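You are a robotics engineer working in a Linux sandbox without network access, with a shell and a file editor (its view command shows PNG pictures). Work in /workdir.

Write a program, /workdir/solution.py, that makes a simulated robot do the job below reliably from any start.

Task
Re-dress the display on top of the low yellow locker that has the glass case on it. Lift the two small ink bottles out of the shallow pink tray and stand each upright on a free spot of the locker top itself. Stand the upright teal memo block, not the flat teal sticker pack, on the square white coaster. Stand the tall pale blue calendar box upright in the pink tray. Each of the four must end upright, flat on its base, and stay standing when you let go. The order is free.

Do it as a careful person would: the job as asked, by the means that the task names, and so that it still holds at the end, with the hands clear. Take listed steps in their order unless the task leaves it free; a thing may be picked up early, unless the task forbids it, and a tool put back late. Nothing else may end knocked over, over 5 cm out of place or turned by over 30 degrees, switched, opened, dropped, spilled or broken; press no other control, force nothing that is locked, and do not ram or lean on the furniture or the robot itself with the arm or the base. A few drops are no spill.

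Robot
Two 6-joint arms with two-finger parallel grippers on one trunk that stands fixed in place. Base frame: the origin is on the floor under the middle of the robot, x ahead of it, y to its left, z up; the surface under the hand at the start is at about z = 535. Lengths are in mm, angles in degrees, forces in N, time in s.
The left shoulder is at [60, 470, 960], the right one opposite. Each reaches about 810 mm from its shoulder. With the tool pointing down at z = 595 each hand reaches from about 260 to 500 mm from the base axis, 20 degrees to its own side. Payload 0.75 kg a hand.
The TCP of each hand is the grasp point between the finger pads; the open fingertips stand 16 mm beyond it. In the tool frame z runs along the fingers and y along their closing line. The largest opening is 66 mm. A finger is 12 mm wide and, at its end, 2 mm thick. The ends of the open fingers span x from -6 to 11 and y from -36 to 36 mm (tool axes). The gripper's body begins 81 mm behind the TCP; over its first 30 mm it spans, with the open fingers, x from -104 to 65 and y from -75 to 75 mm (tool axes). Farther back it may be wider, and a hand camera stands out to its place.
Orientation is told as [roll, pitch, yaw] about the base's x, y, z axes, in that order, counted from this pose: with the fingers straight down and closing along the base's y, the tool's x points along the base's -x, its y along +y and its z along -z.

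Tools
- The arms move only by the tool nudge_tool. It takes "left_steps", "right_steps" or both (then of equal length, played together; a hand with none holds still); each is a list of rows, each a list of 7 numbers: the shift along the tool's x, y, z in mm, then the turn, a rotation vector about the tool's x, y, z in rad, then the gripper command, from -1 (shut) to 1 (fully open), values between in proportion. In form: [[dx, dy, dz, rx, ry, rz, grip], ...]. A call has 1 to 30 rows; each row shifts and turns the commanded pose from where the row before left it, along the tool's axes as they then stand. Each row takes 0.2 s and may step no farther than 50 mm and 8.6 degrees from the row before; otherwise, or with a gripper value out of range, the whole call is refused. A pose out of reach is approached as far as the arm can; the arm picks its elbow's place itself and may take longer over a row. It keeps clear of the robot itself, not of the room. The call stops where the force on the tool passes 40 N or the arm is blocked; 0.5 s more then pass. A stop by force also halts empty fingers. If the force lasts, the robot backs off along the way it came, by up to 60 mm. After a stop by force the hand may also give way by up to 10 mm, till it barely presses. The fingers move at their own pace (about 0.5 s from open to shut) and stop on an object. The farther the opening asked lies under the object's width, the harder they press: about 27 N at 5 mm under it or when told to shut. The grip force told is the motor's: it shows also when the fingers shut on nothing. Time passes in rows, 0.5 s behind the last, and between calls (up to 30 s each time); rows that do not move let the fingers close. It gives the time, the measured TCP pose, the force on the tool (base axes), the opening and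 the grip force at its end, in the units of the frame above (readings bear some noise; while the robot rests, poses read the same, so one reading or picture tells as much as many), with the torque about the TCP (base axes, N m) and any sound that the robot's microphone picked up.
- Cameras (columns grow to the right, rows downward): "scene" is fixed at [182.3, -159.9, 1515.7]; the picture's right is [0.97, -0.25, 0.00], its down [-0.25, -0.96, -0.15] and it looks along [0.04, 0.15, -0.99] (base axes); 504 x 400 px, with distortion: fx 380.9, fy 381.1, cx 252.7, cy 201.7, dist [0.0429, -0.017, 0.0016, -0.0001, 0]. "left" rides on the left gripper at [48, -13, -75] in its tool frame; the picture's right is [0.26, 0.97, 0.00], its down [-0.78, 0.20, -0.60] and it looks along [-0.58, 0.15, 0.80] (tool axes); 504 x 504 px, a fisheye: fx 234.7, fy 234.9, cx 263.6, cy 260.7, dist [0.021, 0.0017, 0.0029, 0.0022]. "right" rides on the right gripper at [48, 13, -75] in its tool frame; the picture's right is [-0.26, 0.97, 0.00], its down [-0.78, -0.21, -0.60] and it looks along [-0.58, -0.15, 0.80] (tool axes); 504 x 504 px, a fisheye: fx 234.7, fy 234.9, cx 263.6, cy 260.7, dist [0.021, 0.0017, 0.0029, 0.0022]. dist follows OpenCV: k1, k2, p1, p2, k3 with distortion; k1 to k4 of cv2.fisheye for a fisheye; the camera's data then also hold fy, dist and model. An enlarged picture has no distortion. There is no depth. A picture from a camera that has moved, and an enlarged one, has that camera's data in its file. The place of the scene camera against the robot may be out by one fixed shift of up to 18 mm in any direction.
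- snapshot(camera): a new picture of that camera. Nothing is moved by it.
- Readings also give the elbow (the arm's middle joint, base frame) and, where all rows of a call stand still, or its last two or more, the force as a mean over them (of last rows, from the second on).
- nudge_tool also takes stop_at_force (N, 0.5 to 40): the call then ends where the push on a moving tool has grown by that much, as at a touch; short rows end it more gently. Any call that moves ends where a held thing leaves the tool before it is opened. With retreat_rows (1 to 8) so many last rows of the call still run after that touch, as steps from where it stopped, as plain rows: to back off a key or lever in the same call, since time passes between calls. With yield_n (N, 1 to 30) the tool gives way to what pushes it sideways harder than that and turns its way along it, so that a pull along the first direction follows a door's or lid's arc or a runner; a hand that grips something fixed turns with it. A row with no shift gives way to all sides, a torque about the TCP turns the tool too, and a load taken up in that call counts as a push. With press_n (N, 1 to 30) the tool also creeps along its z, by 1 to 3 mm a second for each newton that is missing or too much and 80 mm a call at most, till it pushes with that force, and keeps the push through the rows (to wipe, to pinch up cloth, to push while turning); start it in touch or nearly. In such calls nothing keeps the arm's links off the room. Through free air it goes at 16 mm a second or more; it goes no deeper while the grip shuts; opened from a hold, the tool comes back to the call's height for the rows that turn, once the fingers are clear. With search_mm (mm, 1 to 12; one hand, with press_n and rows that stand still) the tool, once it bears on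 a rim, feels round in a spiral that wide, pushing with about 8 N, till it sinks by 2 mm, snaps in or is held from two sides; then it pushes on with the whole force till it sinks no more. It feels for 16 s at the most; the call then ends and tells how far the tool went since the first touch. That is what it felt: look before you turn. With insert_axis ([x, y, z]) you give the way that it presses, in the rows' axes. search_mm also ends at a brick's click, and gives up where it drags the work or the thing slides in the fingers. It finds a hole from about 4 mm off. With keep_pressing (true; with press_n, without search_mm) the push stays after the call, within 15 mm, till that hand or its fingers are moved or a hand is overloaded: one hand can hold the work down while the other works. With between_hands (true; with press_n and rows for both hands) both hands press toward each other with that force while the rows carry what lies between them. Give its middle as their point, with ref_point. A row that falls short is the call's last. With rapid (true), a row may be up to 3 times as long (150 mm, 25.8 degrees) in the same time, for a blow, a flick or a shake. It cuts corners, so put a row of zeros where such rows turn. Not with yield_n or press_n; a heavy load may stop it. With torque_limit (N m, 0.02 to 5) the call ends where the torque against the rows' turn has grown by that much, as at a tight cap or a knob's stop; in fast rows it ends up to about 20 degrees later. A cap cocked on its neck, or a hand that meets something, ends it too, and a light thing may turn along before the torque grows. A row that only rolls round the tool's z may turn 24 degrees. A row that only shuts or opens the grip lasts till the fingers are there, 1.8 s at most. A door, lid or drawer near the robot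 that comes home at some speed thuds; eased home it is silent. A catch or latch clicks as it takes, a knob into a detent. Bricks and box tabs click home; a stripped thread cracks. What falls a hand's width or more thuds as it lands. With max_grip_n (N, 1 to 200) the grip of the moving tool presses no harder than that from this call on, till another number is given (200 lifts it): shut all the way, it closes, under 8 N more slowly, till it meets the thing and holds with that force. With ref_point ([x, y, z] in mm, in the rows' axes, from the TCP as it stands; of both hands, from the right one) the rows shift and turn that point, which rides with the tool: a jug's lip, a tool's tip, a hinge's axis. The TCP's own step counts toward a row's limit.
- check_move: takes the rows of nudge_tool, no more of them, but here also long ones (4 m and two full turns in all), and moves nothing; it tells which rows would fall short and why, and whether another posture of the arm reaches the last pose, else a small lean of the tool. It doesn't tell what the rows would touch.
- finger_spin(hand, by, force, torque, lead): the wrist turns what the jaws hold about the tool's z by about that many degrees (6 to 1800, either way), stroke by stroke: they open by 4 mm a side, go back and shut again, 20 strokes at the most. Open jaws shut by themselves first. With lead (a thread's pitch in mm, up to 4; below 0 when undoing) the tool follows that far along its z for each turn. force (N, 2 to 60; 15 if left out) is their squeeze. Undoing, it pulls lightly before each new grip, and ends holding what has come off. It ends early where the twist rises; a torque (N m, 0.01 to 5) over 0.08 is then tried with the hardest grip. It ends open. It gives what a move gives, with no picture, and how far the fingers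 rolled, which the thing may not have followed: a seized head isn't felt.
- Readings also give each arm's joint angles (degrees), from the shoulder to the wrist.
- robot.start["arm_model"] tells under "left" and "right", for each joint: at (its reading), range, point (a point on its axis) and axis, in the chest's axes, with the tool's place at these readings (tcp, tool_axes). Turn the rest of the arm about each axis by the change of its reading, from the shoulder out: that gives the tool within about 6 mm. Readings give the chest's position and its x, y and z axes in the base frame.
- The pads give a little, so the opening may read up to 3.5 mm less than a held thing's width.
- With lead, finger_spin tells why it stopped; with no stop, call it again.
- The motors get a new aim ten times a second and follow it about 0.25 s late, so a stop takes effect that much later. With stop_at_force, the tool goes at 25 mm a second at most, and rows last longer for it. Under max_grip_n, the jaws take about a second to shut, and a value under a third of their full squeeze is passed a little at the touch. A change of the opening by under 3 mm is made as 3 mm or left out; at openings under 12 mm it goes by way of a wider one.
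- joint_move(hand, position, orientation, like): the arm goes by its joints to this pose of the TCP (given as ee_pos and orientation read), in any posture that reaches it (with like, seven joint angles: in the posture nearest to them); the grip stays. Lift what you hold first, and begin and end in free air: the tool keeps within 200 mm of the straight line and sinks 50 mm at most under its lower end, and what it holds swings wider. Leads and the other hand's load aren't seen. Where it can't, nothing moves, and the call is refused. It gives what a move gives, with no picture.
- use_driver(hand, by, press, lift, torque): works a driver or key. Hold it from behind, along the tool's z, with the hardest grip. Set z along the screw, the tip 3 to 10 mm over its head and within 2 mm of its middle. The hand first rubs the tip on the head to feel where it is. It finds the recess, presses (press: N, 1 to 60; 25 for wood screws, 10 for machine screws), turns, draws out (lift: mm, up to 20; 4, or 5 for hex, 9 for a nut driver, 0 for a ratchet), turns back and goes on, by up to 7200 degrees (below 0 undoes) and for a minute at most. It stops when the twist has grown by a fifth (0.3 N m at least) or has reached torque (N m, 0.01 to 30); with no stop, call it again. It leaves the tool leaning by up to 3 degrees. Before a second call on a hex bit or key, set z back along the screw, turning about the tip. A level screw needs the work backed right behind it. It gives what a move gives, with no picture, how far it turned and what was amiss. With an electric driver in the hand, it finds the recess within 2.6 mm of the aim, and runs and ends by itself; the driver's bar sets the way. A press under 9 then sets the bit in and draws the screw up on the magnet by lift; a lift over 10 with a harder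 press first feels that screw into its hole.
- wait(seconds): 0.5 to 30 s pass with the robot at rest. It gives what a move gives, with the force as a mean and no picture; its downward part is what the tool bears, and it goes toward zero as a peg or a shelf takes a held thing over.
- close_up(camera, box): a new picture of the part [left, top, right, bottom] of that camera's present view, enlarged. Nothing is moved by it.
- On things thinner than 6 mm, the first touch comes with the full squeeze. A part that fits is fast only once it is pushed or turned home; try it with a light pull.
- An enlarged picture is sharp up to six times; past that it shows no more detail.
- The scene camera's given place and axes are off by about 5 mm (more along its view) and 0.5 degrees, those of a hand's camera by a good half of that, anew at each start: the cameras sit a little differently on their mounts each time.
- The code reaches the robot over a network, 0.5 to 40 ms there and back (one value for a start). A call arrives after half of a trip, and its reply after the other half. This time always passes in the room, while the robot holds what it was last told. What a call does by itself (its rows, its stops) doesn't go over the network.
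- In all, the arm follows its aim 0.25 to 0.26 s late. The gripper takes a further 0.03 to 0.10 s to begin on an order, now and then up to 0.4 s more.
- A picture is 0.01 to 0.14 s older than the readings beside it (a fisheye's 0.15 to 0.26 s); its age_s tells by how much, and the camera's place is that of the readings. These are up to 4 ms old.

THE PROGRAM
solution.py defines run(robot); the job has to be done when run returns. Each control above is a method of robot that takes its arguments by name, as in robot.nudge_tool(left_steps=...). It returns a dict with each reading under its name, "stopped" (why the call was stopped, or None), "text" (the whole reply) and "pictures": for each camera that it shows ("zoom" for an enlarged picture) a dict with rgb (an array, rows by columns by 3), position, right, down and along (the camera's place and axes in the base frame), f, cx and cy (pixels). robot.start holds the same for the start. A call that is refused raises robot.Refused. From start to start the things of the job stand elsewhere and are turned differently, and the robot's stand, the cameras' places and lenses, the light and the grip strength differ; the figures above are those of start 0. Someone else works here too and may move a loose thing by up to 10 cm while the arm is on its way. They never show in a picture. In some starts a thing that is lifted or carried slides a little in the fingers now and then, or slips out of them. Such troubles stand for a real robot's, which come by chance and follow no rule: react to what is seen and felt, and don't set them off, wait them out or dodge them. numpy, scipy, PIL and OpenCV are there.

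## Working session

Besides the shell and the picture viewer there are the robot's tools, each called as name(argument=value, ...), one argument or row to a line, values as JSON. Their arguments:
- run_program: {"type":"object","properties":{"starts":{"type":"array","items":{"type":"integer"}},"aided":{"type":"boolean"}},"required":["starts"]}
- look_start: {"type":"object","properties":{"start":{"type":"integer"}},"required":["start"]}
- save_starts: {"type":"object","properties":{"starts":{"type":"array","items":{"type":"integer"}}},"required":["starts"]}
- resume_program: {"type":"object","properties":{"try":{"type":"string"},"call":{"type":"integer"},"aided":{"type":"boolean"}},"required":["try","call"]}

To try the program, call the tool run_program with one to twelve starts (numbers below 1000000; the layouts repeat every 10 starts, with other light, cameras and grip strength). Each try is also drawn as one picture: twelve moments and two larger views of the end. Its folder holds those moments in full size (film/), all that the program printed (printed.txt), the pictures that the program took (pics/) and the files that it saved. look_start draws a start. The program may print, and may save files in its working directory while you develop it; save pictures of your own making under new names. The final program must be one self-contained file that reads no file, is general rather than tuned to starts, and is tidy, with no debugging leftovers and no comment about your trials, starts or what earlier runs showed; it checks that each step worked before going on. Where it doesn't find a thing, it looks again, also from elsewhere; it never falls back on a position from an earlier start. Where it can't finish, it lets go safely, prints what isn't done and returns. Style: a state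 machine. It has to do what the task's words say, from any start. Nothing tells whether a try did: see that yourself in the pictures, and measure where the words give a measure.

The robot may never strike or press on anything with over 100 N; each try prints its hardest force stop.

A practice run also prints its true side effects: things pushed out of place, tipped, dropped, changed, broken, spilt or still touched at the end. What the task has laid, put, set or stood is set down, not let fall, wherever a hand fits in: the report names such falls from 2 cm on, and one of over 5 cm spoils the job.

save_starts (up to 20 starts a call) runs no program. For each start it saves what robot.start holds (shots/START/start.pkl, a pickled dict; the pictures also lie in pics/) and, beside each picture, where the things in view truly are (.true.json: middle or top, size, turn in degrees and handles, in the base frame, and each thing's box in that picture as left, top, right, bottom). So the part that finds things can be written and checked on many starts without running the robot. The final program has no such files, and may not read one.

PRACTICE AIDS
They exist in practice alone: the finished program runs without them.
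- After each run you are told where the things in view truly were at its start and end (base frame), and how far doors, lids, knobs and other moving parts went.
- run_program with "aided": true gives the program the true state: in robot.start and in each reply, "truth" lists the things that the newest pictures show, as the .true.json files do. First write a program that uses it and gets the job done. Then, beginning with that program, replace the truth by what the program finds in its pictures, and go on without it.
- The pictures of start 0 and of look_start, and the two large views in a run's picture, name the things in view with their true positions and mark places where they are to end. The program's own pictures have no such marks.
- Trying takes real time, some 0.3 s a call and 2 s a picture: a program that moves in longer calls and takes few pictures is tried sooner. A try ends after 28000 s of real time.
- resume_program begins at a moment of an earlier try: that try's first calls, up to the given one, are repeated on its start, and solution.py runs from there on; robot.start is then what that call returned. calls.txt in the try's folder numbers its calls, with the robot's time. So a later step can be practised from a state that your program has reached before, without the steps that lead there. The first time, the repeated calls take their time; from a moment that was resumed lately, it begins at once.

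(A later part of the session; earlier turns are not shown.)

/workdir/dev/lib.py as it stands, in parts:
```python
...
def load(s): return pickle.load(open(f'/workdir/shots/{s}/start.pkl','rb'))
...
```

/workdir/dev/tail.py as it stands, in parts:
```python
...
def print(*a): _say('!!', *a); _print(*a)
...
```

run_program(
  starts=[310,311,312,313,314,315,316,317,318,319],
)

```text
start 310: the program ran to its end; ended at 258 s after 159 calls; force stops 0; side effects: none; picture: runs/038_start310/film.png
truly, at the start (base frame, mm): ink bottle middle [375.0, -190.0, 567.0], turned -166.0 degrees; near locker top top [370.0, -190.0, 535.0], turned -90.0 degrees; ink bottle middle [357.0, -122.0, 567.0], turned -166.0 degrees; memo block middle [470.0, 173.0, 585.0], turned 67.0 degrees; coaster middle [270.0, 66.0, 537.0], turned -160.0 degrees; boxed desk calendar middle [297.0, -354.0, 590.0], turned 4.0 degrees; nib drying tray middle [366.0, -156.0, 542.0], turned -76.0 degrees; wooden bookmark middle [470.0, 35.0, 640.0], turned -90.0 degrees; wooden bookmark middle [473.0, 35.0, 640.0], turned -90.0 degrees; wooden bookmark middle [476.0, 35.0, 640.0], turned -90.0 degrees; display glass middle [460.0, 35.0, 600.0], turned 0.0 degrees; candy pouch middle [605.0, -262.0, 750.0], turned -91.0 degrees; wooden bookmark middle [519.0, -74.0, 633.0], turned -90.0 degrees; wooden bookmark middle [521.0, -74.0, 632.0], turned -90.0 degrees; wooden bookmark middle [524.0, -74.0, 633.0], turned -90.0 degrees; candy pouch middle [604.0, -134.0, 750.0], turned -89.0 degrees
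truly, at the end (base frame, mm): ink bottle middle [453.0, -291.0, 563.0], turned 164.0 degrees; near locker top top [370.0, -190.0, 535.0], turned -90.0 degrees; ink bottle middle [278.0, -49.0, 563.0], turned -165.0 degrees; memo block middle [270.0, 64.0, 589.0], turned 19.0 degrees; coaster middle [270.0, 66.0, 537.0], turned -160.0 degrees; boxed desk calendar middle [367.0, -155.0, 594.0], turned 104.0 degrees; nib drying tray middle [366.0, -156.0, 542.0], turned -76.0 degrees; guest book middle [340.0, 450.0, 559.0], turned -86.0 degrees; glass display case lid middle [409.0, -630.0, 633.0], turned to -0.0 degrees (shut 0.0, open 100.0); enamel pin box middle [360.0, -490.0, 554.0], turned -91.0 degrees; guest book middle [340.0, 450.0, 543.0], turned -90.0 degrees; enamel pin box middle [440.0, -490.0, 574.0], turned -88.0 degrees; enamel pin box middle [390.0, -580.0, 571.0], turned -85.0 degrees; prompt card deck middle [530.0, 425.0, 589.0], turned -90.0 degrees; glass display case middle [410.0, -630.0, 582.0], turned -90.0 degrees; prompt card deck middle [530.0, 515.0, 589.0], turned -90.0 degrees
truly, parts that move: glass display case lid turns from 0 (shut) to 100 (open) degrees: -0 at the start, -0 to -0 on the way, -0 at the end; near locker second door turns from 0 (shut) to 105 (open) degrees: 0 at the start, 0 to 0 on the way, 0 at the end; near locker third door turns from 0 (shut) to 105 (open) degrees: 0 at the start, 0 to 0 on the way, 0 at the end

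start 311: the program ran to its end; ended at 246 s after 124 calls; force stops 0; side effects: ink tipped; ink was dropped, not set down; ink bottle was let fall 8 cm into its place; picture: runs/038_start311/film.png
truly, at the start (base frame, mm): ink bottle middle [381.0, -101.0, 567.0], turned -131.0 degrees; near locker top top [420.0, -140.0, 535.0], turned -90.0 degrees; ink bottle middle [329.0, -55.0, 567.0], turned -131.0 degrees; memo block middle [538.0, 235.0, 585.0], turned 161.0 degrees; coaster middle [315.0, 111.0, 537.0], turned 70.0 degrees; boxed desk calendar middle [477.0, -250.0, 590.0], turned 158.0 degrees; nib drying tray middle [355.0, -78.0, 542.0], turned -41.0 degrees; candy pouch middle [655.0, -212.0, 750.0], turned -91.0 degrees; wooden bookmark middle [520.0, 85.0, 640.0], turned -90.0 degrees; wooden bookmark middle [523.0, 85.0, 640.0], turned -90.0 degrees; wooden bookmark middle [526.0, 85.0, 640.0], turned -90.0 degrees; candy pouch middle [654.0, -84.0, 750.0], turned -89.0 degrees; wooden bookmark middle [569.0, -24.0, 633.0], turned -90.0 degrees; wooden bookmark middle [571.0, -24.0, 632.0], turned -90.0 degrees; potted plant middle [723.0, 242.0, 767.0], turned 85.0 degrees; display glass middle [510.0, 85.0, 600.0], turned 0.0 degrees
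truly, at the end (base frame, mm): ink bottle middle [325.0, -248.0, 563.0], turned 47.0 degrees; near locker top top [420.0, -140.0, 535.0], turned -90.0 degrees; ink bottle middle [315.0, -57.0, 559.0], turned -149.0 degrees; memo block middle [315.0, 111.0, 589.0], turned 71.0 degrees; coaster middle [315.0, 111.0, 537.0], turned 70.0 degrees; boxed desk calendar middle [477.0, -250.0, 590.0], turned 158.0 degrees; nib drying tray middle [354.0, -77.0, 542.0], turned -42.0 degrees; glass display case lid middle [459.0, -580.0, 633.0], turned to -0.0 degrees (shut 0.0, open 100.0); guest book middle [390.0, 500.0, 559.0], turned -86.0 degrees; enamel pin box middle [410.0, -440.0, 554.0], turned -91.0 degrees; guest book middle [390.0, 500.0, 543.0], turned -90.0 degrees; enamel pin box middle [440.0, -530.0, 571.0], turned -85.0 degrees; enamel pin box middle [490.0, -440.0, 574.0], turned -88.0 degrees; glass display case middle [460.0, -580.0, 582.0], turned -90.0 degrees; sticker pack middle [461.0, 333.0, 539.0], turned -75.0 degrees; enamel pin box middle [420.0, -630.0, 546.0], turned -96.0 degrees
truly, parts that move: glass display case lid turns from 0 (shut) to 100 (open) degrees: -0 at the start, -0 to -0 on the way, -0 at the end; near locker second door turns from 0 (shut) to 105 (open) degrees: 0 at the start, 0 to 0 on the way, 0 at the end; near locker third door turns from 0 (shut) to 105 (open) degrees: 0 at the start, 0 to 0 on the way, 0 at the end
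carry: the right arm stopped: stopped in row 8 (right hand): the held thing left the tool; the commanded pose is now the measured one
No safe grasp for the white-capped bottle as it is seen to stand.
No safe grasp for the white-capped bottle as it is seen to stand.
No safe grasp for the white-capped bottle as it is seen to stand.
No safe grasp for the white-capped bottle as it is seen to stand.
No safe grasp for the white-capped bottle as it is seen to stand.
Not done: the white-capped bottle does not stand on the locker.
Not done: the calendar box does not stand on the tray.

start 312: the program ran to its end; ended at 267 s after 157 calls; force stops 0; side effects: none; picture: runs/038_start312/film.png
truly, at the start (base frame, mm): ink bottle middle [312.0, -107.0, 567.0], turned 162.0 degrees; near locker top top [420.0, -140.0, 535.0], turned -90.0 degrees; ink bottle middle [334.0, -41.0, 567.0], turned 162.0 degrees; memo block middle [564.0, 337.0, 585.0], turned 5.0 degrees; coaster middle [351.0, 83.0, 537.0], turned -100.0 degrees; boxed desk calendar middle [365.0, -242.0, 590.0], turned 119.0 degrees; nib drying tray middle [323.0, -74.0, 542.0], turned -108.0 degrees; wooden bookmark middle [520.0, 85.0, 640.0], turned -90.0 degrees; wooden bookmark middle [523.0, 85.0, 640.0], turned -90.0 degrees; wooden bookmark middle [526.0, 85.0, 640.0], turned -90.0 degrees; candy pouch middle [655.0, -212.0, 750.0], turned -91.0 degrees; potted plant middle [648.0, -238.0, 1022.0], turned 61.0 degrees; display glass middle [510.0, 85.0, 600.0], turned 0.0 degrees; candy pouch middle [654.0, -84.0, 750.0], turned -89.0 degrees; potted plant middle [723.0, 242.0, 767.0], turned 85.0 degrees; candy pouch middle [721.0, -217.0, 750.0], turned -91.0 degrees
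truly, at the end (base frame, mm): ink bottle middle [473.0, -260.0, 563.0], turned 72.0 degrees; near locker top top [420.0, -140.0, 535.0], turned -90.0 degrees; ink bottle middle [458.0, -164.0, 563.0], turned 105.0 degrees; memo block middle [353.0, 81.0, 589.0], turned -11.0 degrees; coaster middle [351.0, 83.0, 537.0], turned -100.0 degrees; boxed desk calendar middle [324.0, -73.0, 594.0], turned 72.0 degrees; nib drying tray middle [323.0, -74.0, 542.0], turned -108.0 degrees; glass display case lid middle [459.0, -580.0, 633.0], turned to -0.0 degrees (shut 0.0, open 100.0); guest book middle [390.0, 500.0, 559.0], turned -86.0 degrees; enamel pin box middle [410.0, -440.0, 554.0], turned -91.0 degrees; enamel pin box middle [440.0, -530.0, 571.0], turned -85.0 degrees; guest book middle [390.0, 500.0, 543.0], turned -90.0 degrees; enamel pin box middle [490.0, -440.0, 574.0], turned -88.0 degrees; glass display case middle [460.0, -580.0, 582.0], turned -90.0 degrees; sticker pack middle [461.0, 333.0, 539.0], turned -75.0 degrees; enamel pin box middle [420.0, -630.0, 546.0], turned -96.0 degrees
truly, parts that move: glass display case lid turns from 0 (shut) to 100 (open) degrees: -0 at the start, -0 to -0 on the way, -0 at the end; near locker second door turns from 0 (shut) to 105 (open) degrees: 0 at the start, 0 to 0 on the way, 0 at the end; near locker third door turns from 0 (shut) to 105 (open) degrees: 0 at the start, 0 to 0 on the way, 0 at the end

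start 313: the program ran to its end; ended at 294 s after 176 calls; force stops 0; side effects: none; picture: runs/038_start313/film.png
truly, at the start (base frame, mm): ink bottle middle [293.0, -82.0, 567.0], turned 95.0 degrees; near locker top top [420.0, -140.0, 535.0], turned -90.0 degrees; ink bottle middle [363.0, -76.0, 567.0], turned 95.0 degrees; memo block middle [556.0, 268.0, 585.0], turned -60.0 degrees; coaster middle [398.0, 67.0, 537.0], turned -93.0 degrees; boxed desk calendar middle [421.0, -223.0, 590.0], turned -171.0 degrees; nib drying tray middle [328.0, -79.0, 542.0], turned -175.0 degrees; wooden bookmark middle [520.0, 85.0, 640.0], turned -90.0 degrees; wooden bookmark middle [523.0, 85.0, 640.0], turned -90.0 degrees; wooden bookmark middle [526.0, 85.0, 640.0], turned -90.0 degrees; candy pouch middle [655.0, -212.0, 750.0], turned -91.0 degrees; display glass middle [510.0, 85.0, 600.0], turned 0.0 degrees; enamel pin box middle [490.0, -440.0, 574.0], turned -88.0 degrees; enamel pin box middle [410.0, -440.0, 554.0], turned -91.0 degrees; candy pouch middle [654.0, -84.0, 750.0], turned -89.0 degrees; sticker pack middle [433.0, 216.0, 539.0], turned -90.0 degrees
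truly, at the end (base frame, mm): ink bottle middle [330.0, -328.0, 563.0], turned 5.0 degrees; near locker top top [420.0, -140.0, 535.0], turned -90.0 degrees; ink bottle middle [406.0, -315.0, 563.0], turned -115.0 degrees; memo block middle [399.0, 65.0, 589.0], turned -92.0 degrees; coaster middle [399.0, 66.0, 537.0], turned -93.0 degrees; boxed desk calendar middle [327.0, -77.0, 594.0], turned -176.0 degrees; nib drying tray middle [328.0, -79.0, 542.0], turned -175.0 degrees; glass display case lid middle [459.0, -580.0, 633.0], turned to -0.0 degrees (shut 0.0, open 100.0); guest book middle [390.0, 500.0, 559.0], turned -86.0 degrees; enamel pin box middle [410.0, -440.0, 554.0], turned -91.0 degrees; enamel pin box middle [440.0, -530.0, 571.0], turned -85.0 degrees; guest book middle [390.0, 500.0, 543.0], turned -90.0 degrees; enamel pin box middle [490.0, -440.0, 574.0], turned -88.0 degrees; glass display case middle [460.0, -580.0, 582.0], turned -90.0 degrees; sticker pack middle [461.0, 333.0, 539.0], turned -75.0 degrees; enamel pin box middle [420.0, -630.0, 546.0], turned -96.0 degrees
truly, parts that move: glass display case lid turns from 0 (shut) to 100 (open) degrees: -0 at the start, -0 to -0 on the way, -0 at the end; near locker second door turns from 0 (shut) to 105 (open) degrees: 0 at the start, 0 to 0 on the way, 0 at the end; near locker third door turns from 0 (shut) to 105 (open) degrees: 0 at the start, 0 to 0 on the way, 0 at the end

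start 314: the program ran to its end; ended at 381 s after 221 calls; force stops 0; side effects: none; picture: runs/038_start314/film.png
truly, at the start (base frame, mm): ink bottle middle [374.0, -128.0, 567.0], turned 149.0 degrees; near locker top top [420.0, -140.0, 535.0], turned -90.0 degrees; ink bottle middle [410.0, -68.0, 567.0], turned 149.0 degrees; memo block middle [548.0, 188.0, 585.0], turned -57.0 degrees; coaster middle [391.0, 111.0, 537.0], turned -64.0 degrees; boxed desk calendar middle [534.0, -263.0, 590.0], turned 141.0 degrees; nib drying tray middle [392.0, -98.0, 542.0], turned -121.0 degrees; wooden bookmark middle [520.0, 85.0, 640.0], turned -90.0 degrees; wooden bookmark middle [523.0, 85.0, 640.0], turned -90.0 degrees; wooden bookmark middle [526.0, 85.0, 640.0], turned -90.0 degrees; candy pouch middle [655.0, -212.0, 750.0], turned -91.0 degrees; display glass middle [510.0, 85.0, 600.0], turned 0.0 degrees; enamel pin box middle [490.0, -440.0, 574.0], turned -88.0 degrees; sticker pack middle [433.0, 216.0, 539.0], turned -90.0 degrees; candy pouch middle [721.0, -217.0, 750.0], turned -91.0 degrees; wooden bookmark middle [569.0, -24.0, 633.0], turned -90.0 degrees
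truly, at the end (base frame, mm): ink bottle middle [338.0, -221.0, 563.0], turned -91.0 degrees; near locker top top [420.0, -140.0, 535.0], turned -90.0 degrees; ink bottle middle [385.0, -303.0, 563.0], turned 31.0 degrees; memo block middle [393.0, 110.0, 589.0], turned -109.0 degrees; coaster middle [391.0, 111.0, 537.0], turned -64.0 degrees; boxed desk calendar middle [393.0, -97.0, 594.0], turned 60.0 degrees; nib drying tray middle [392.0, -98.0, 542.0], turned -121.0 degrees; glass display case lid middle [459.0, -580.0, 633.0], turned to -0.0 degrees (shut 0.0, open 100.0); guest book middle [390.0, 500.0, 559.0], turned -86.0 degrees; guest book middle [390.0, 500.0, 543.0], turned -90.0 degrees; enamel pin box middle [410.0, -440.0, 554.0], turned -91.0 degrees; enamel pin box middle [440.0, -530.0, 571.0], turned -85.0 degrees; enamel pin box middle [490.0, -440.0, 574.0], turned -88.0 degrees; glass display case middle [460.0, -580.0, 582.0], turned -90.0 degrees; sticker pack middle [461.0, 333.0, 539.0], turned -75.0 degrees; enamel pin box middle [420.0, -630.0, 546.0], turned -96.0 degrees
truly, parts that move: glass display case lid turns from 0 (shut) to 100 (open) degrees: -0 at the start, -0 to -0 on the way, -0 at the end; near locker second door turns from 0 (shut) to 105 (open) degrees: 0 at the start, 0 to 0 on the way, 0 at the end; near locker third door turns from 0 (shut) to 105 (open) degrees: 0 at the start, 0 to 0 on the way, 0 at the end
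lift: the memo block does not sit in the fingers as it did
set_down: the left hand is held back
lift: the memo block does not sit in the fingers as it did

start 315: the program ran to its end; ended at 733 s after 322 calls; force stops 0; side effects: desk calendar tipped; picture: runs/038_start315/film.png
truly, at the start (base frame, mm): ink bottle middle [309.0, -98.0, 567.0], turned 89.0 degrees; near locker top top [370.0, -140.0, 535.0], turned -90.0 degrees; ink bottle middle [379.0, -98.0, 567.0], turned 89.0 degrees; memo block middle [513.0, 221.0, 585.0], turned -40.0 degrees; coaster middle [282.0, 71.0, 537.0], turned -142.0 degrees; boxed desk calendar middle [360.0, -225.0, 590.0], turned 147.0 degrees; nib drying tray middle [344.0, -98.0, 542.0], turned 179.0 degrees; wooden bookmark middle [470.0, 85.0, 640.0], turned -90.0 degrees; wooden bookmark middle [473.0, 85.0, 640.0], turned -90.0 degrees; wooden bookmark middle [476.0, 85.0, 640.0], turned -90.0 degrees; candy pouch middle [605.0, -212.0, 750.0], turned -91.0 degrees; display glass middle [460.0, 85.0, 600.0], turned 0.0 degrees; candy pouch middle [604.0, -84.0, 750.0], turned -89.0 degrees; potted plant middle [673.0, 242.0, 767.0], turned 85.0 degrees; candy pouch middle [671.0, -217.0, 750.0], turned -91.0 degrees; wooden bookmark middle [519.0, -24.0, 633.0], turned -90.0 degrees
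truly, at the end (base frame, mm): ink bottle middle [481.0, -292.0, 563.0], turned -122.0 degrees; near locker top top [370.0, -140.0, 535.0], turned -90.0 degrees; ink bottle middle [273.0, -323.0, 563.0], turned 31.0 degrees; memo block middle [281.0, 70.0, 589.0], turned -51.0 degrees; coaster middle [282.0, 71.0, 537.0], turned -142.0 degrees; boxed desk calendar middle [400.0, -173.0, 569.0], turned 149.0 degrees; nib drying tray middle [344.0, -98.0, 542.0], turned 179.0 degrees; glass display case lid middle [409.0, -580.0, 633.0], turned to -0.0 degrees (shut 0.0, open 100.0); enamel pin box middle [390.0, -530.0, 571.0], turned -85.0 degrees; enamel pin box middle [360.0, -440.0, 554.0], turned -91.0 degrees; guest book middle [340.0, 500.0, 559.0], turned -86.0 degrees; enamel pin box middle [440.0, -440.0, 574.0], turned -88.0 degrees; guest book middle [340.0, 500.0, 543.0], turned -90.0 degrees; glass display case middle [410.0, -580.0, 582.0], turned -90.0 degrees; sticker pack middle [411.0, 333.0, 539.0], turned -75.0 degrees; prompt card deck middle [530.0, 475.0, 589.0], turned -90.0 degrees
truly, parts that move: glass display case lid turns from 0 (shut) to 100 (open) degrees: -0 at the start, -0 to -0 on the way, -0 at the end; near locker third door turns from 0 (shut) to 105 (open) degrees: 0 at the start, 0 to 0 on the way, 0 at the end; near locker second door turns from 0 (shut) to 105 (open) degrees: 0 at the start, 0 to 0 on the way, 0 at the end
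approach: the calendar box is not seen where it should be
approach: the calendar box is not seen where it should be
approach: the calendar box is not seen where it should be
approach: the calendar box is not seen where it should be
approach: the calendar box is not seen where it should be
approach: the calendar box is not seen where it should be
approach: the calendar box is not seen where it should be
approach: the calendar box is not seen where it should be
approach: the calendar box is not seen where it should be
approach: the calendar box is not seen where it should be
Not done: the calendar box does not stand on the tray.

start 316: the program ran to its end; ended at 307 s after 174 calls; force stops 0; side effects: none; picture: runs/038_start316/film.png
truly, at the start (base frame, mm): ink bottle middle [297.0, -181.0, 567.0], turned 140.0 degrees; near locker top top [370.0, -190.0, 535.0], turned -90.0 degrees; ink bottle middle [341.0, -127.0, 567.0], turned 140.0 degrees; memo block middle [500.0, 175.0, 585.0], turned 142.0 degrees; coaster middle [262.0, 108.0, 537.0], turned -139.0 degrees; boxed desk calendar middle [383.0, -326.0, 590.0], turned -164.0 degrees; nib drying tray middle [319.0, -154.0, 542.0], turned -130.0 degrees; candy pouch middle [605.0, -262.0, 750.0], turned -91.0 degrees; wooden bookmark middle [470.0, 35.0, 640.0], turned -90.0 degrees; wooden bookmark middle [473.0, 35.0, 640.0], turned -90.0 degrees; wooden bookmark middle [476.0, 35.0, 640.0], turned -90.0 degrees; wooden bookmark middle [519.0, -74.0, 633.0], turned -90.0 degrees; enamel pin box middle [360.0, -490.0, 554.0], turned -91.0 degrees; candy pouch middle [604.0, -134.0, 750.0], turned -89.0 degrees; enamel pin box middle [440.0, -490.0, 574.0], turned -88.0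 degrees; display glass middle [460.0, 35.0, 600.0], turned 0.0 degrees
truly, at the end (base frame, mm): ink bottle middle [478.0, -199.0, 563.0], turned -100.0 degrees; near locker top top [370.0, -190.0, 535.0], turned -90.0 degrees; ink bottle middle [269.0, -40.0, 563.0], turned -70.0 degrees; memo block middle [262.0, 108.0, 589.0], turned 40.0 degrees; coaster middle [262.0, 108.0, 537.0], turned -139.0 degrees; boxed desk calendar middle [320.0, -154.0, 594.0], turned -130.0 degrees; nib drying tray middle [319.0, -154.0, 542.0], turned -130.0 degrees; guest book middle [340.0, 450.0, 559.0], turned -86.0 degrees; glass display case lid middle [409.0, -630.0, 633.0], turned to -0.0 degrees (shut 0.0, open 100.0); guest book middle [340.0, 450.0, 543.0], turned -90.0 degrees; enamel pin box middle [360.0, -490.0, 554.0], turned -91.0 degrees; enamel pin box middle [440.0, -490.0, 574.0], turned -88.0 degrees; enamel pin box middle [390.0, -580.0, 571.0], turned -85.0 degrees; prompt card deck middle [530.0, 425.0, 589.0], turned -90.0 degrees; sticker pack middle [411.0, 283.0, 539.0], turned -75.0 degrees; glass display case middle [410.0, -630.0, 582.0], turned -90.0 degrees
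truly, parts that move: glass display case lid turns from 0 (shut) to 100 (open) degrees: -0 at the start, -0 to -0 on the way, -0 at the end; near locker second door turns from 0 (shut) to 105 (open) degrees: 0 at the start, 0 to 0 on the way, 0 at the end
approach: the white-capped bottle is not seen where it should be

start 317: the program ran to its end; ended at 256 s after 149 calls; force stops 0; side effects: none; picture: runs/038_start317/film.png
truly, at the start (base frame, mm): ink bottle middle [493.0, -204.0, 567.0], turned -107.0 degrees; near locker top top [370.0, -190.0, 535.0], turned -90.0 degrees; ink bottle middle [425.0, -184.0, 567.0], turned -107.0 degrees; memo block middle [505.0, 268.0, 585.0], turned -82.0 degrees; coaster middle [262.0, 7.0, 537.0], turned 61.0 degrees; boxed desk calendar middle [314.0, -291.0, 590.0], turned 110.0 degrees; nib drying tray middle [459.0, -194.0, 542.0], turned -17.0 degrees; wooden bookmark middle [470.0, 35.0, 640.0], turned -90.0 degrees; wooden bookmark middle [473.0, 35.0, 640.0], turned -90.0 degrees; wooden bookmark middle [476.0, 35.0, 640.0], turned -90.0 degrees; candy pouch middle [605.0, -262.0, 750.0], turned -91.0 degrees; display glass middle [460.0, 35.0, 600.0], turned 0.0 degrees; sticker pack middle [383.0, 166.0, 539.0], turned -90.0 degrees; wooden bookmark middle [519.0, -74.0, 633.0], turned -90.0 degrees; candy pouch middle [671.0, -267.0, 750.0], turned -91.0 degrees; enamel pin box middle [440.0, -490.0, 574.0], turned -88.0 degrees
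truly, at the end (base frame, mm): ink bottle middle [486.0, -333.0, 563.0], turned -136.0 degrees; near locker top top [370.0, -190.0, 535.0], turned -90.0 degrees; ink bottle middle [329.0, -125.0, 563.0], turned -107.0 degrees; memo block middle [264.0, 4.0, 589.0], turned -119.0 degrees; coaster middle [262.0, 7.0, 537.0], turned 61.0 degrees; boxed desk calendar middle [462.0, -191.0, 594.0], turned 164.0 degrees; nib drying tray middle [459.0, -194.0, 542.0], turned -17.0 degrees; guest book middle [340.0, 450.0, 559.0], turned -86.0 degrees; glass display case lid middle [409.0, -630.0, 633.0], turned to -0.0 degrees (shut 0.0, open 100.0); enamel pin box middle [360.0, -490.0, 554.0], turned -91.0 degrees; guest book middle [340.0, 450.0, 543.0], turned -90.0 degrees; enamel pin box middle [440.0, -490.0, 574.0], turned -88.0 degrees; enamel pin box middle [390.0, -580.0, 571.0], turned -85.0 degrees; prompt card deck middle [530.0, 425.0, 589.0], turned -90.0 degrees; prompt card deck middle [530.0, 515.0, 589.0], turned -90.0 degrees; glass display case middle [410.0, -630.0, 582.0], turned -90.0 degrees
truly, parts that move: glass display case lid turns from 0 (shut) to 100 (open) degrees: -0 at the start, -0 to -0 on the way, -0 at the end; near locker second door turns from 0 (shut) to 105 (open) degrees: 0 at the start, 0 to 0 on the way, 0 at the end

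start 318: the program ran to its end; ended at 280 s after 163 calls; force stops 0; side effects: none; picture: runs/038_start318/film.png
truly, at the start (base frame, mm): ink bottle middle [324.0, -121.0, 567.0], turned -15.0 degrees; near locker top top [370.0, -190.0, 535.0], turned -90.0 degrees; ink bottle middle [306.0, -189.0, 567.0], turned -15.0 degrees; memo block middle [525.0, 169.0, 585.0], turned -150.0 degrees; coaster middle [276.0, 33.0, 537.0], turned -150.0 degrees; boxed desk calendar middle [474.0, -329.0, 590.0], turned 38.0 degrees; nib drying tray middle [315.0, -155.0, 542.0], turned 75.0 degrees; wooden bookmark middle [470.0, 35.0, 640.0], turned -90.0 degrees; wooden bookmark middle [473.0, 35.0, 640.0], turned -90.0 degrees; wooden bookmark middle [476.0, 35.0, 640.0], turned -90.0 degrees; display glass middle [460.0, 35.0, 600.0], turned 0.0 degrees; candy pouch middle [605.0, -262.0, 750.0], turned -91.0 degrees; candy pouch middle [604.0, -134.0, 750.0], turned -89.0 degrees; sticker pack middle [383.0, 166.0, 539.0], turned -90.0 degrees; wooden bookmark middle [519.0, -74.0, 633.0], turned -90.0 degrees; wooden bookmark middle [521.0, -74.0, 632.0], turned -90.0 degrees
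truly, at the end (base frame, mm): ink bottle middle [427.0, -235.0, 563.0], turned 14.0 degrees; near locker top top [370.0, -190.0, 535.0], turned -90.0 degrees; ink bottle middle [298.0, -332.0, 563.0], turned -44.0 degrees; memo block middle [276.0, 31.0, 589.0], turned 30.0 degrees; coaster middle [276.0, 32.0, 537.0], turned -150.0 degrees; boxed desk calendar middle [315.0, -153.0, 594.0], turned 74.0 degrees; nib drying tray middle [316.0, -155.0, 542.0], turned 75.0 degrees; guest book middle [340.0, 450.0, 559.0], turned -86.0 degrees; guest book middle [340.0, 450.0, 543.0], turned -90.0 degrees; enamel pin box middle [360.0, -490.0, 554.0], turned -91.0 degrees; glass display case lid middle [409.0, -630.0, 633.0], turned to -0.0 degrees (shut 0.0, open 100.0); enamel pin box middle [440.0, -490.0, 574.0], turned -88.0 degrees; enamel pin box middle [390.0, -580.0, 571.0], turned -85.0 degrees; prompt card deck middle [530.0, 425.0, 589.0], turned -90.0 degrees; prompt card deck middle [530.0, 515.0, 589.0], turned -90.0 degrees; card display tray middle [530.0, 470.0, 600.0], turned -90.0 degrees
truly, parts that move: glass display case lid turns from 0 (shut) to 100 (open) degrees: -0 at the start, -0 to -0 on the way, -0 at the end; near locker third door turns from 0 (shut) to 105 (open) degrees: 0 at the start, 0 to 0 on the way, 0 at the end; near locker second door turns from 0 (shut) to 105 (open) degrees: 0 at the start, 0 to 0 on the way, 0 at the end

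start 319: the program ran to its end; ended at 300 s after 163 calls; force stops 0; side effects: none; picture: runs/038_start319/film.png
truly, at the start (base frame, mm): ink bottle middle [319.0, -79.0, 567.0], turned 110.0 degrees; near locker top top [420.0, -140.0, 535.0], turned -90.0 degrees; ink bottle middle [385.0, -55.0, 567.0], turned 110.0 degrees; memo block middle [552.0, 197.0, 585.0], turned 29.0 degrees; coaster middle [361.0, 82.0, 537.0], turned -10.0 degrees; boxed desk calendar middle [530.0, -156.0, 590.0], turned 84.0 degrees; nib drying tray middle [352.0, -67.0, 542.0], turned -160.0 degrees; candy pouch middle [655.0, -212.0, 750.0], turned -91.0 degrees; wooden bookmark middle [520.0, 85.0, 640.0], turned -90.0 degrees; wooden bookmark middle [523.0, 85.0, 640.0], turned -90.0 degrees; wooden bookmark middle [526.0, 85.0, 640.0], turned -90.0 degrees; candy pouch middle [654.0, -84.0, 750.0], turned -89.0 degrees; potted plant middle [648.0, -238.0, 1022.0], turned 61.0 degrees; candy pouch middle [654.0, -67.0, 1055.0], turned -91.0 degrees; potted plant middle [723.0, 242.0, 767.0], turned 85.0 degrees; display glass middle [510.0, 85.0, 600.0], turned 0.0 degrees
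truly, at the end (base frame, mm): ink bottle middle [414.0, -272.0, 563.0], turned -98.0 degrees; near locker top top [420.0, -140.0, 535.0], turned -90.0 degrees; ink bottle middle [349.0, -207.0, 563.0], turned 21.0 degrees; memo block middle [362.0, 81.0, 589.0], turned 35.0 degrees; coaster middle [362.0, 81.0, 537.0], turned -10.0 degrees; boxed desk calendar middle [353.0, -63.0, 594.0], turned 21.0 degrees; nib drying tray middle [352.0, -67.0, 542.0], turned -160.0 degrees; glass display case lid middle [459.0, -580.0, 633.0], turned to -0.0 degrees (shut 0.0, open 100.0); guest book middle [390.0, 500.0, 559.0], turned -86.0 degrees; enamel pin box middle [410.0, -440.0, 554.0], turned -91.0 degrees; enamel pin box middle [440.0, -530.0, 571.0], turned -85.0 degrees; guest book middle [390.0, 500.0, 543.0], turned -90.0 degrees; enamel pin box middle [490.0, -440.0, 574.0], turned -88.0 degrees; glass display case middle [460.0, -580.0, 582.0], turned -90.0 degrees; sticker pack middle [461.0, 333.0, 539.0], turned -75.0 degrees; enamel pin box middle [420.0, -630.0, 546.0], turned -96.0 degrees
truly, parts that move: glass display case lid turns from 0 (shut) to 100 (open) degrees: -0 at the start, -0 to -0 on the way, -0 at the end; near locker second door turns from 0 (shut) to 105 (open) degrees: 0 at the start, 0 to 0 on the way, 0 at the end; near locker third door turns from 0 (shut) to 105 (open) degrees: 0 at the start, 0 to 0 on the way, 0 at the end
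```

View /workdir/runs/038_start315/film.png

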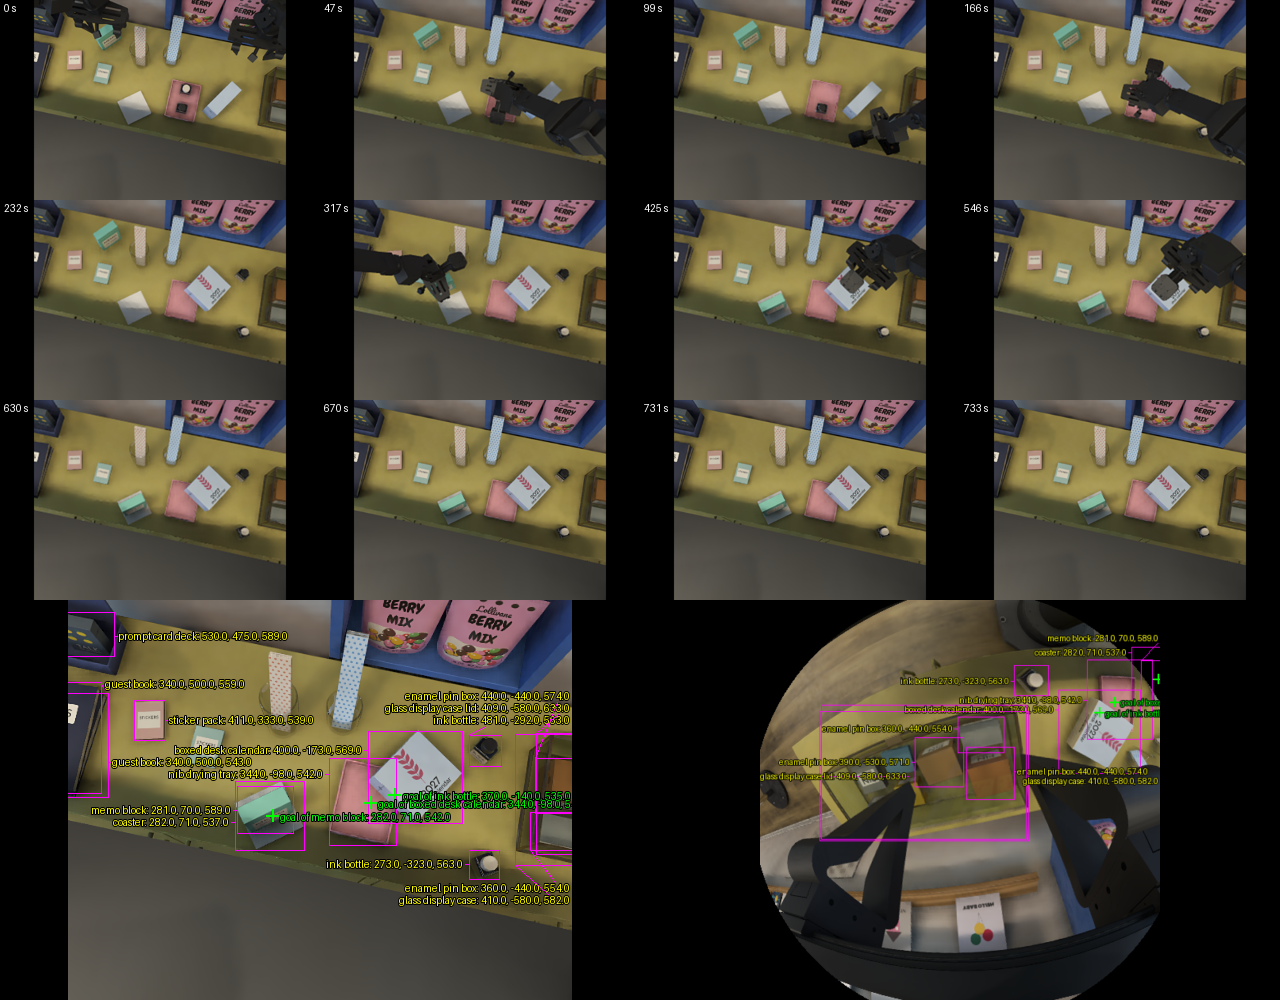

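```bash
cd /workdir && cat > dev/pics.py <<'E'
"""pics.py RUN first last [cols] [size]: the program's own pictures of a try, with the camera's height"""
import glob,sys,json
from PIL import Image, ImageDraw
run,a,b=sys.argv[1],int(sys.argv[2]),int(sys.argv[3]); C=int(sys.argv[4]) if len(sys.argv)>4 else 5; W=int(sys.argv[5]) if len(sys.argv)>5 else 250
fs=[f for f in sorted(glob.glob('/workdir/runs/%s/pics/*.png'%run)) if a<=int(f.split('/')[-1][:3])<=b]
im=Image.new('RGB',(C*W,-(-len(fs)//C)*W))
for i,f in enumerate(fs):
    t=Image.open(f).resize((W,W)); p=json.load(open(f[:-3]+'json'))['position']
    ImageDraw.Draw(t).text((3,3),f.split('/')[-1][:5]+' %.0f %.0f %.0f'%tuple(p),fill='yellow'); im.paste(t,((i%C)*W,(i//C)*W))
im.save('/workdir/view/p.png'); print(len(fs))
E
ls runs/038_start315/pics | grep png | head -50 | tr '\n' ' '; echo; ls runs/038_start311/pics | grep png | head -50 | tr '\n' ' '
```

```text
000_left.png 000_right.png 000_scene.png 004_scene.png 007_right.png 011_right.png 015_right.png 019_right.png 021_right.png 025_right.png 028_right.png 030_right.png 032_right.png 035_right.png 037_right.png 039_right.png 042_right.png 044_right.png 047_right.png 049_right.png 054_right.png 059_right.png 068_right.png 071_right.png 075_right.png 078_right.png 080_right.png 083_right.png 087_right.png 090_right.png 092_right.png 094_right.png 096_right.png 099_right.png 101_right.png 103_right.png 106_right.png 108_right.png 110_right.png 115_right.png 117_right.png 125_right.png 128_right.png 131_right.png 135_scene.png 137_right.png 139_right.png 142_right.png 145_left.png 149_right.png 
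000_left.png 000_right.png 000_scene.png 004_scene.png 007_right.png 011_right.png 015_right.png 018_right.png 020_right.png 024_right.png 026_right.png 029_right.png 031_right.png 034_right.png 036_right.png 038_right.png 042_right.png 044_right.png 053_right.png 057_right.png 060_right.png 062_right.png 066_right.png 068_right.png 072_right.png 075_right.png 081_right.png 084_scene.png 086_left.png 090_left.png 092_left.png 094_left.png 100_left.png 102_left.png 105_left.png 107_left.png 109_left.png 111_left.png 114_left.png 116_left.png 120_left.png 124_left.png 129_left.png 133_scene.png 135_right.png 138_scene.png 139_scene.png 141_right.png 144_scene.png 145_scene.png 
```

```bash
cd /workdir && python3 dev/pics.py 038_start315 49 92 4 300; ls runs/038_start315/film | tr '\n' ' '; sed -n 48,70p runs/038_start315/calls.txt | awk '{printf "%s:%s%s ", $1, $2, substr($4,1,1)}'
```

```text
12
00_0s.png 01_47s.png 02_99s.png 03_166s.png 04_232s.png 05_317s.png 06_425s.png 07_546s.png 08_630s.png 09_670s.png 10_731s.png 11_733s.png 48:94.0n 49:95.7n 50:98.5n 51:100.3n 52:102.6n 53:106.2n 54:106.2s 55:116.5n 56:116.5s 57:126.1n 58:130.1n 59:130.1s 60:135.6n 61:135.6s 62:140.0n 63:140.0s 64:143.0n 65:143.1s 66:145.8n 67:147.1n 68:148.4n 69:148.5s 70:165.8n 
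```

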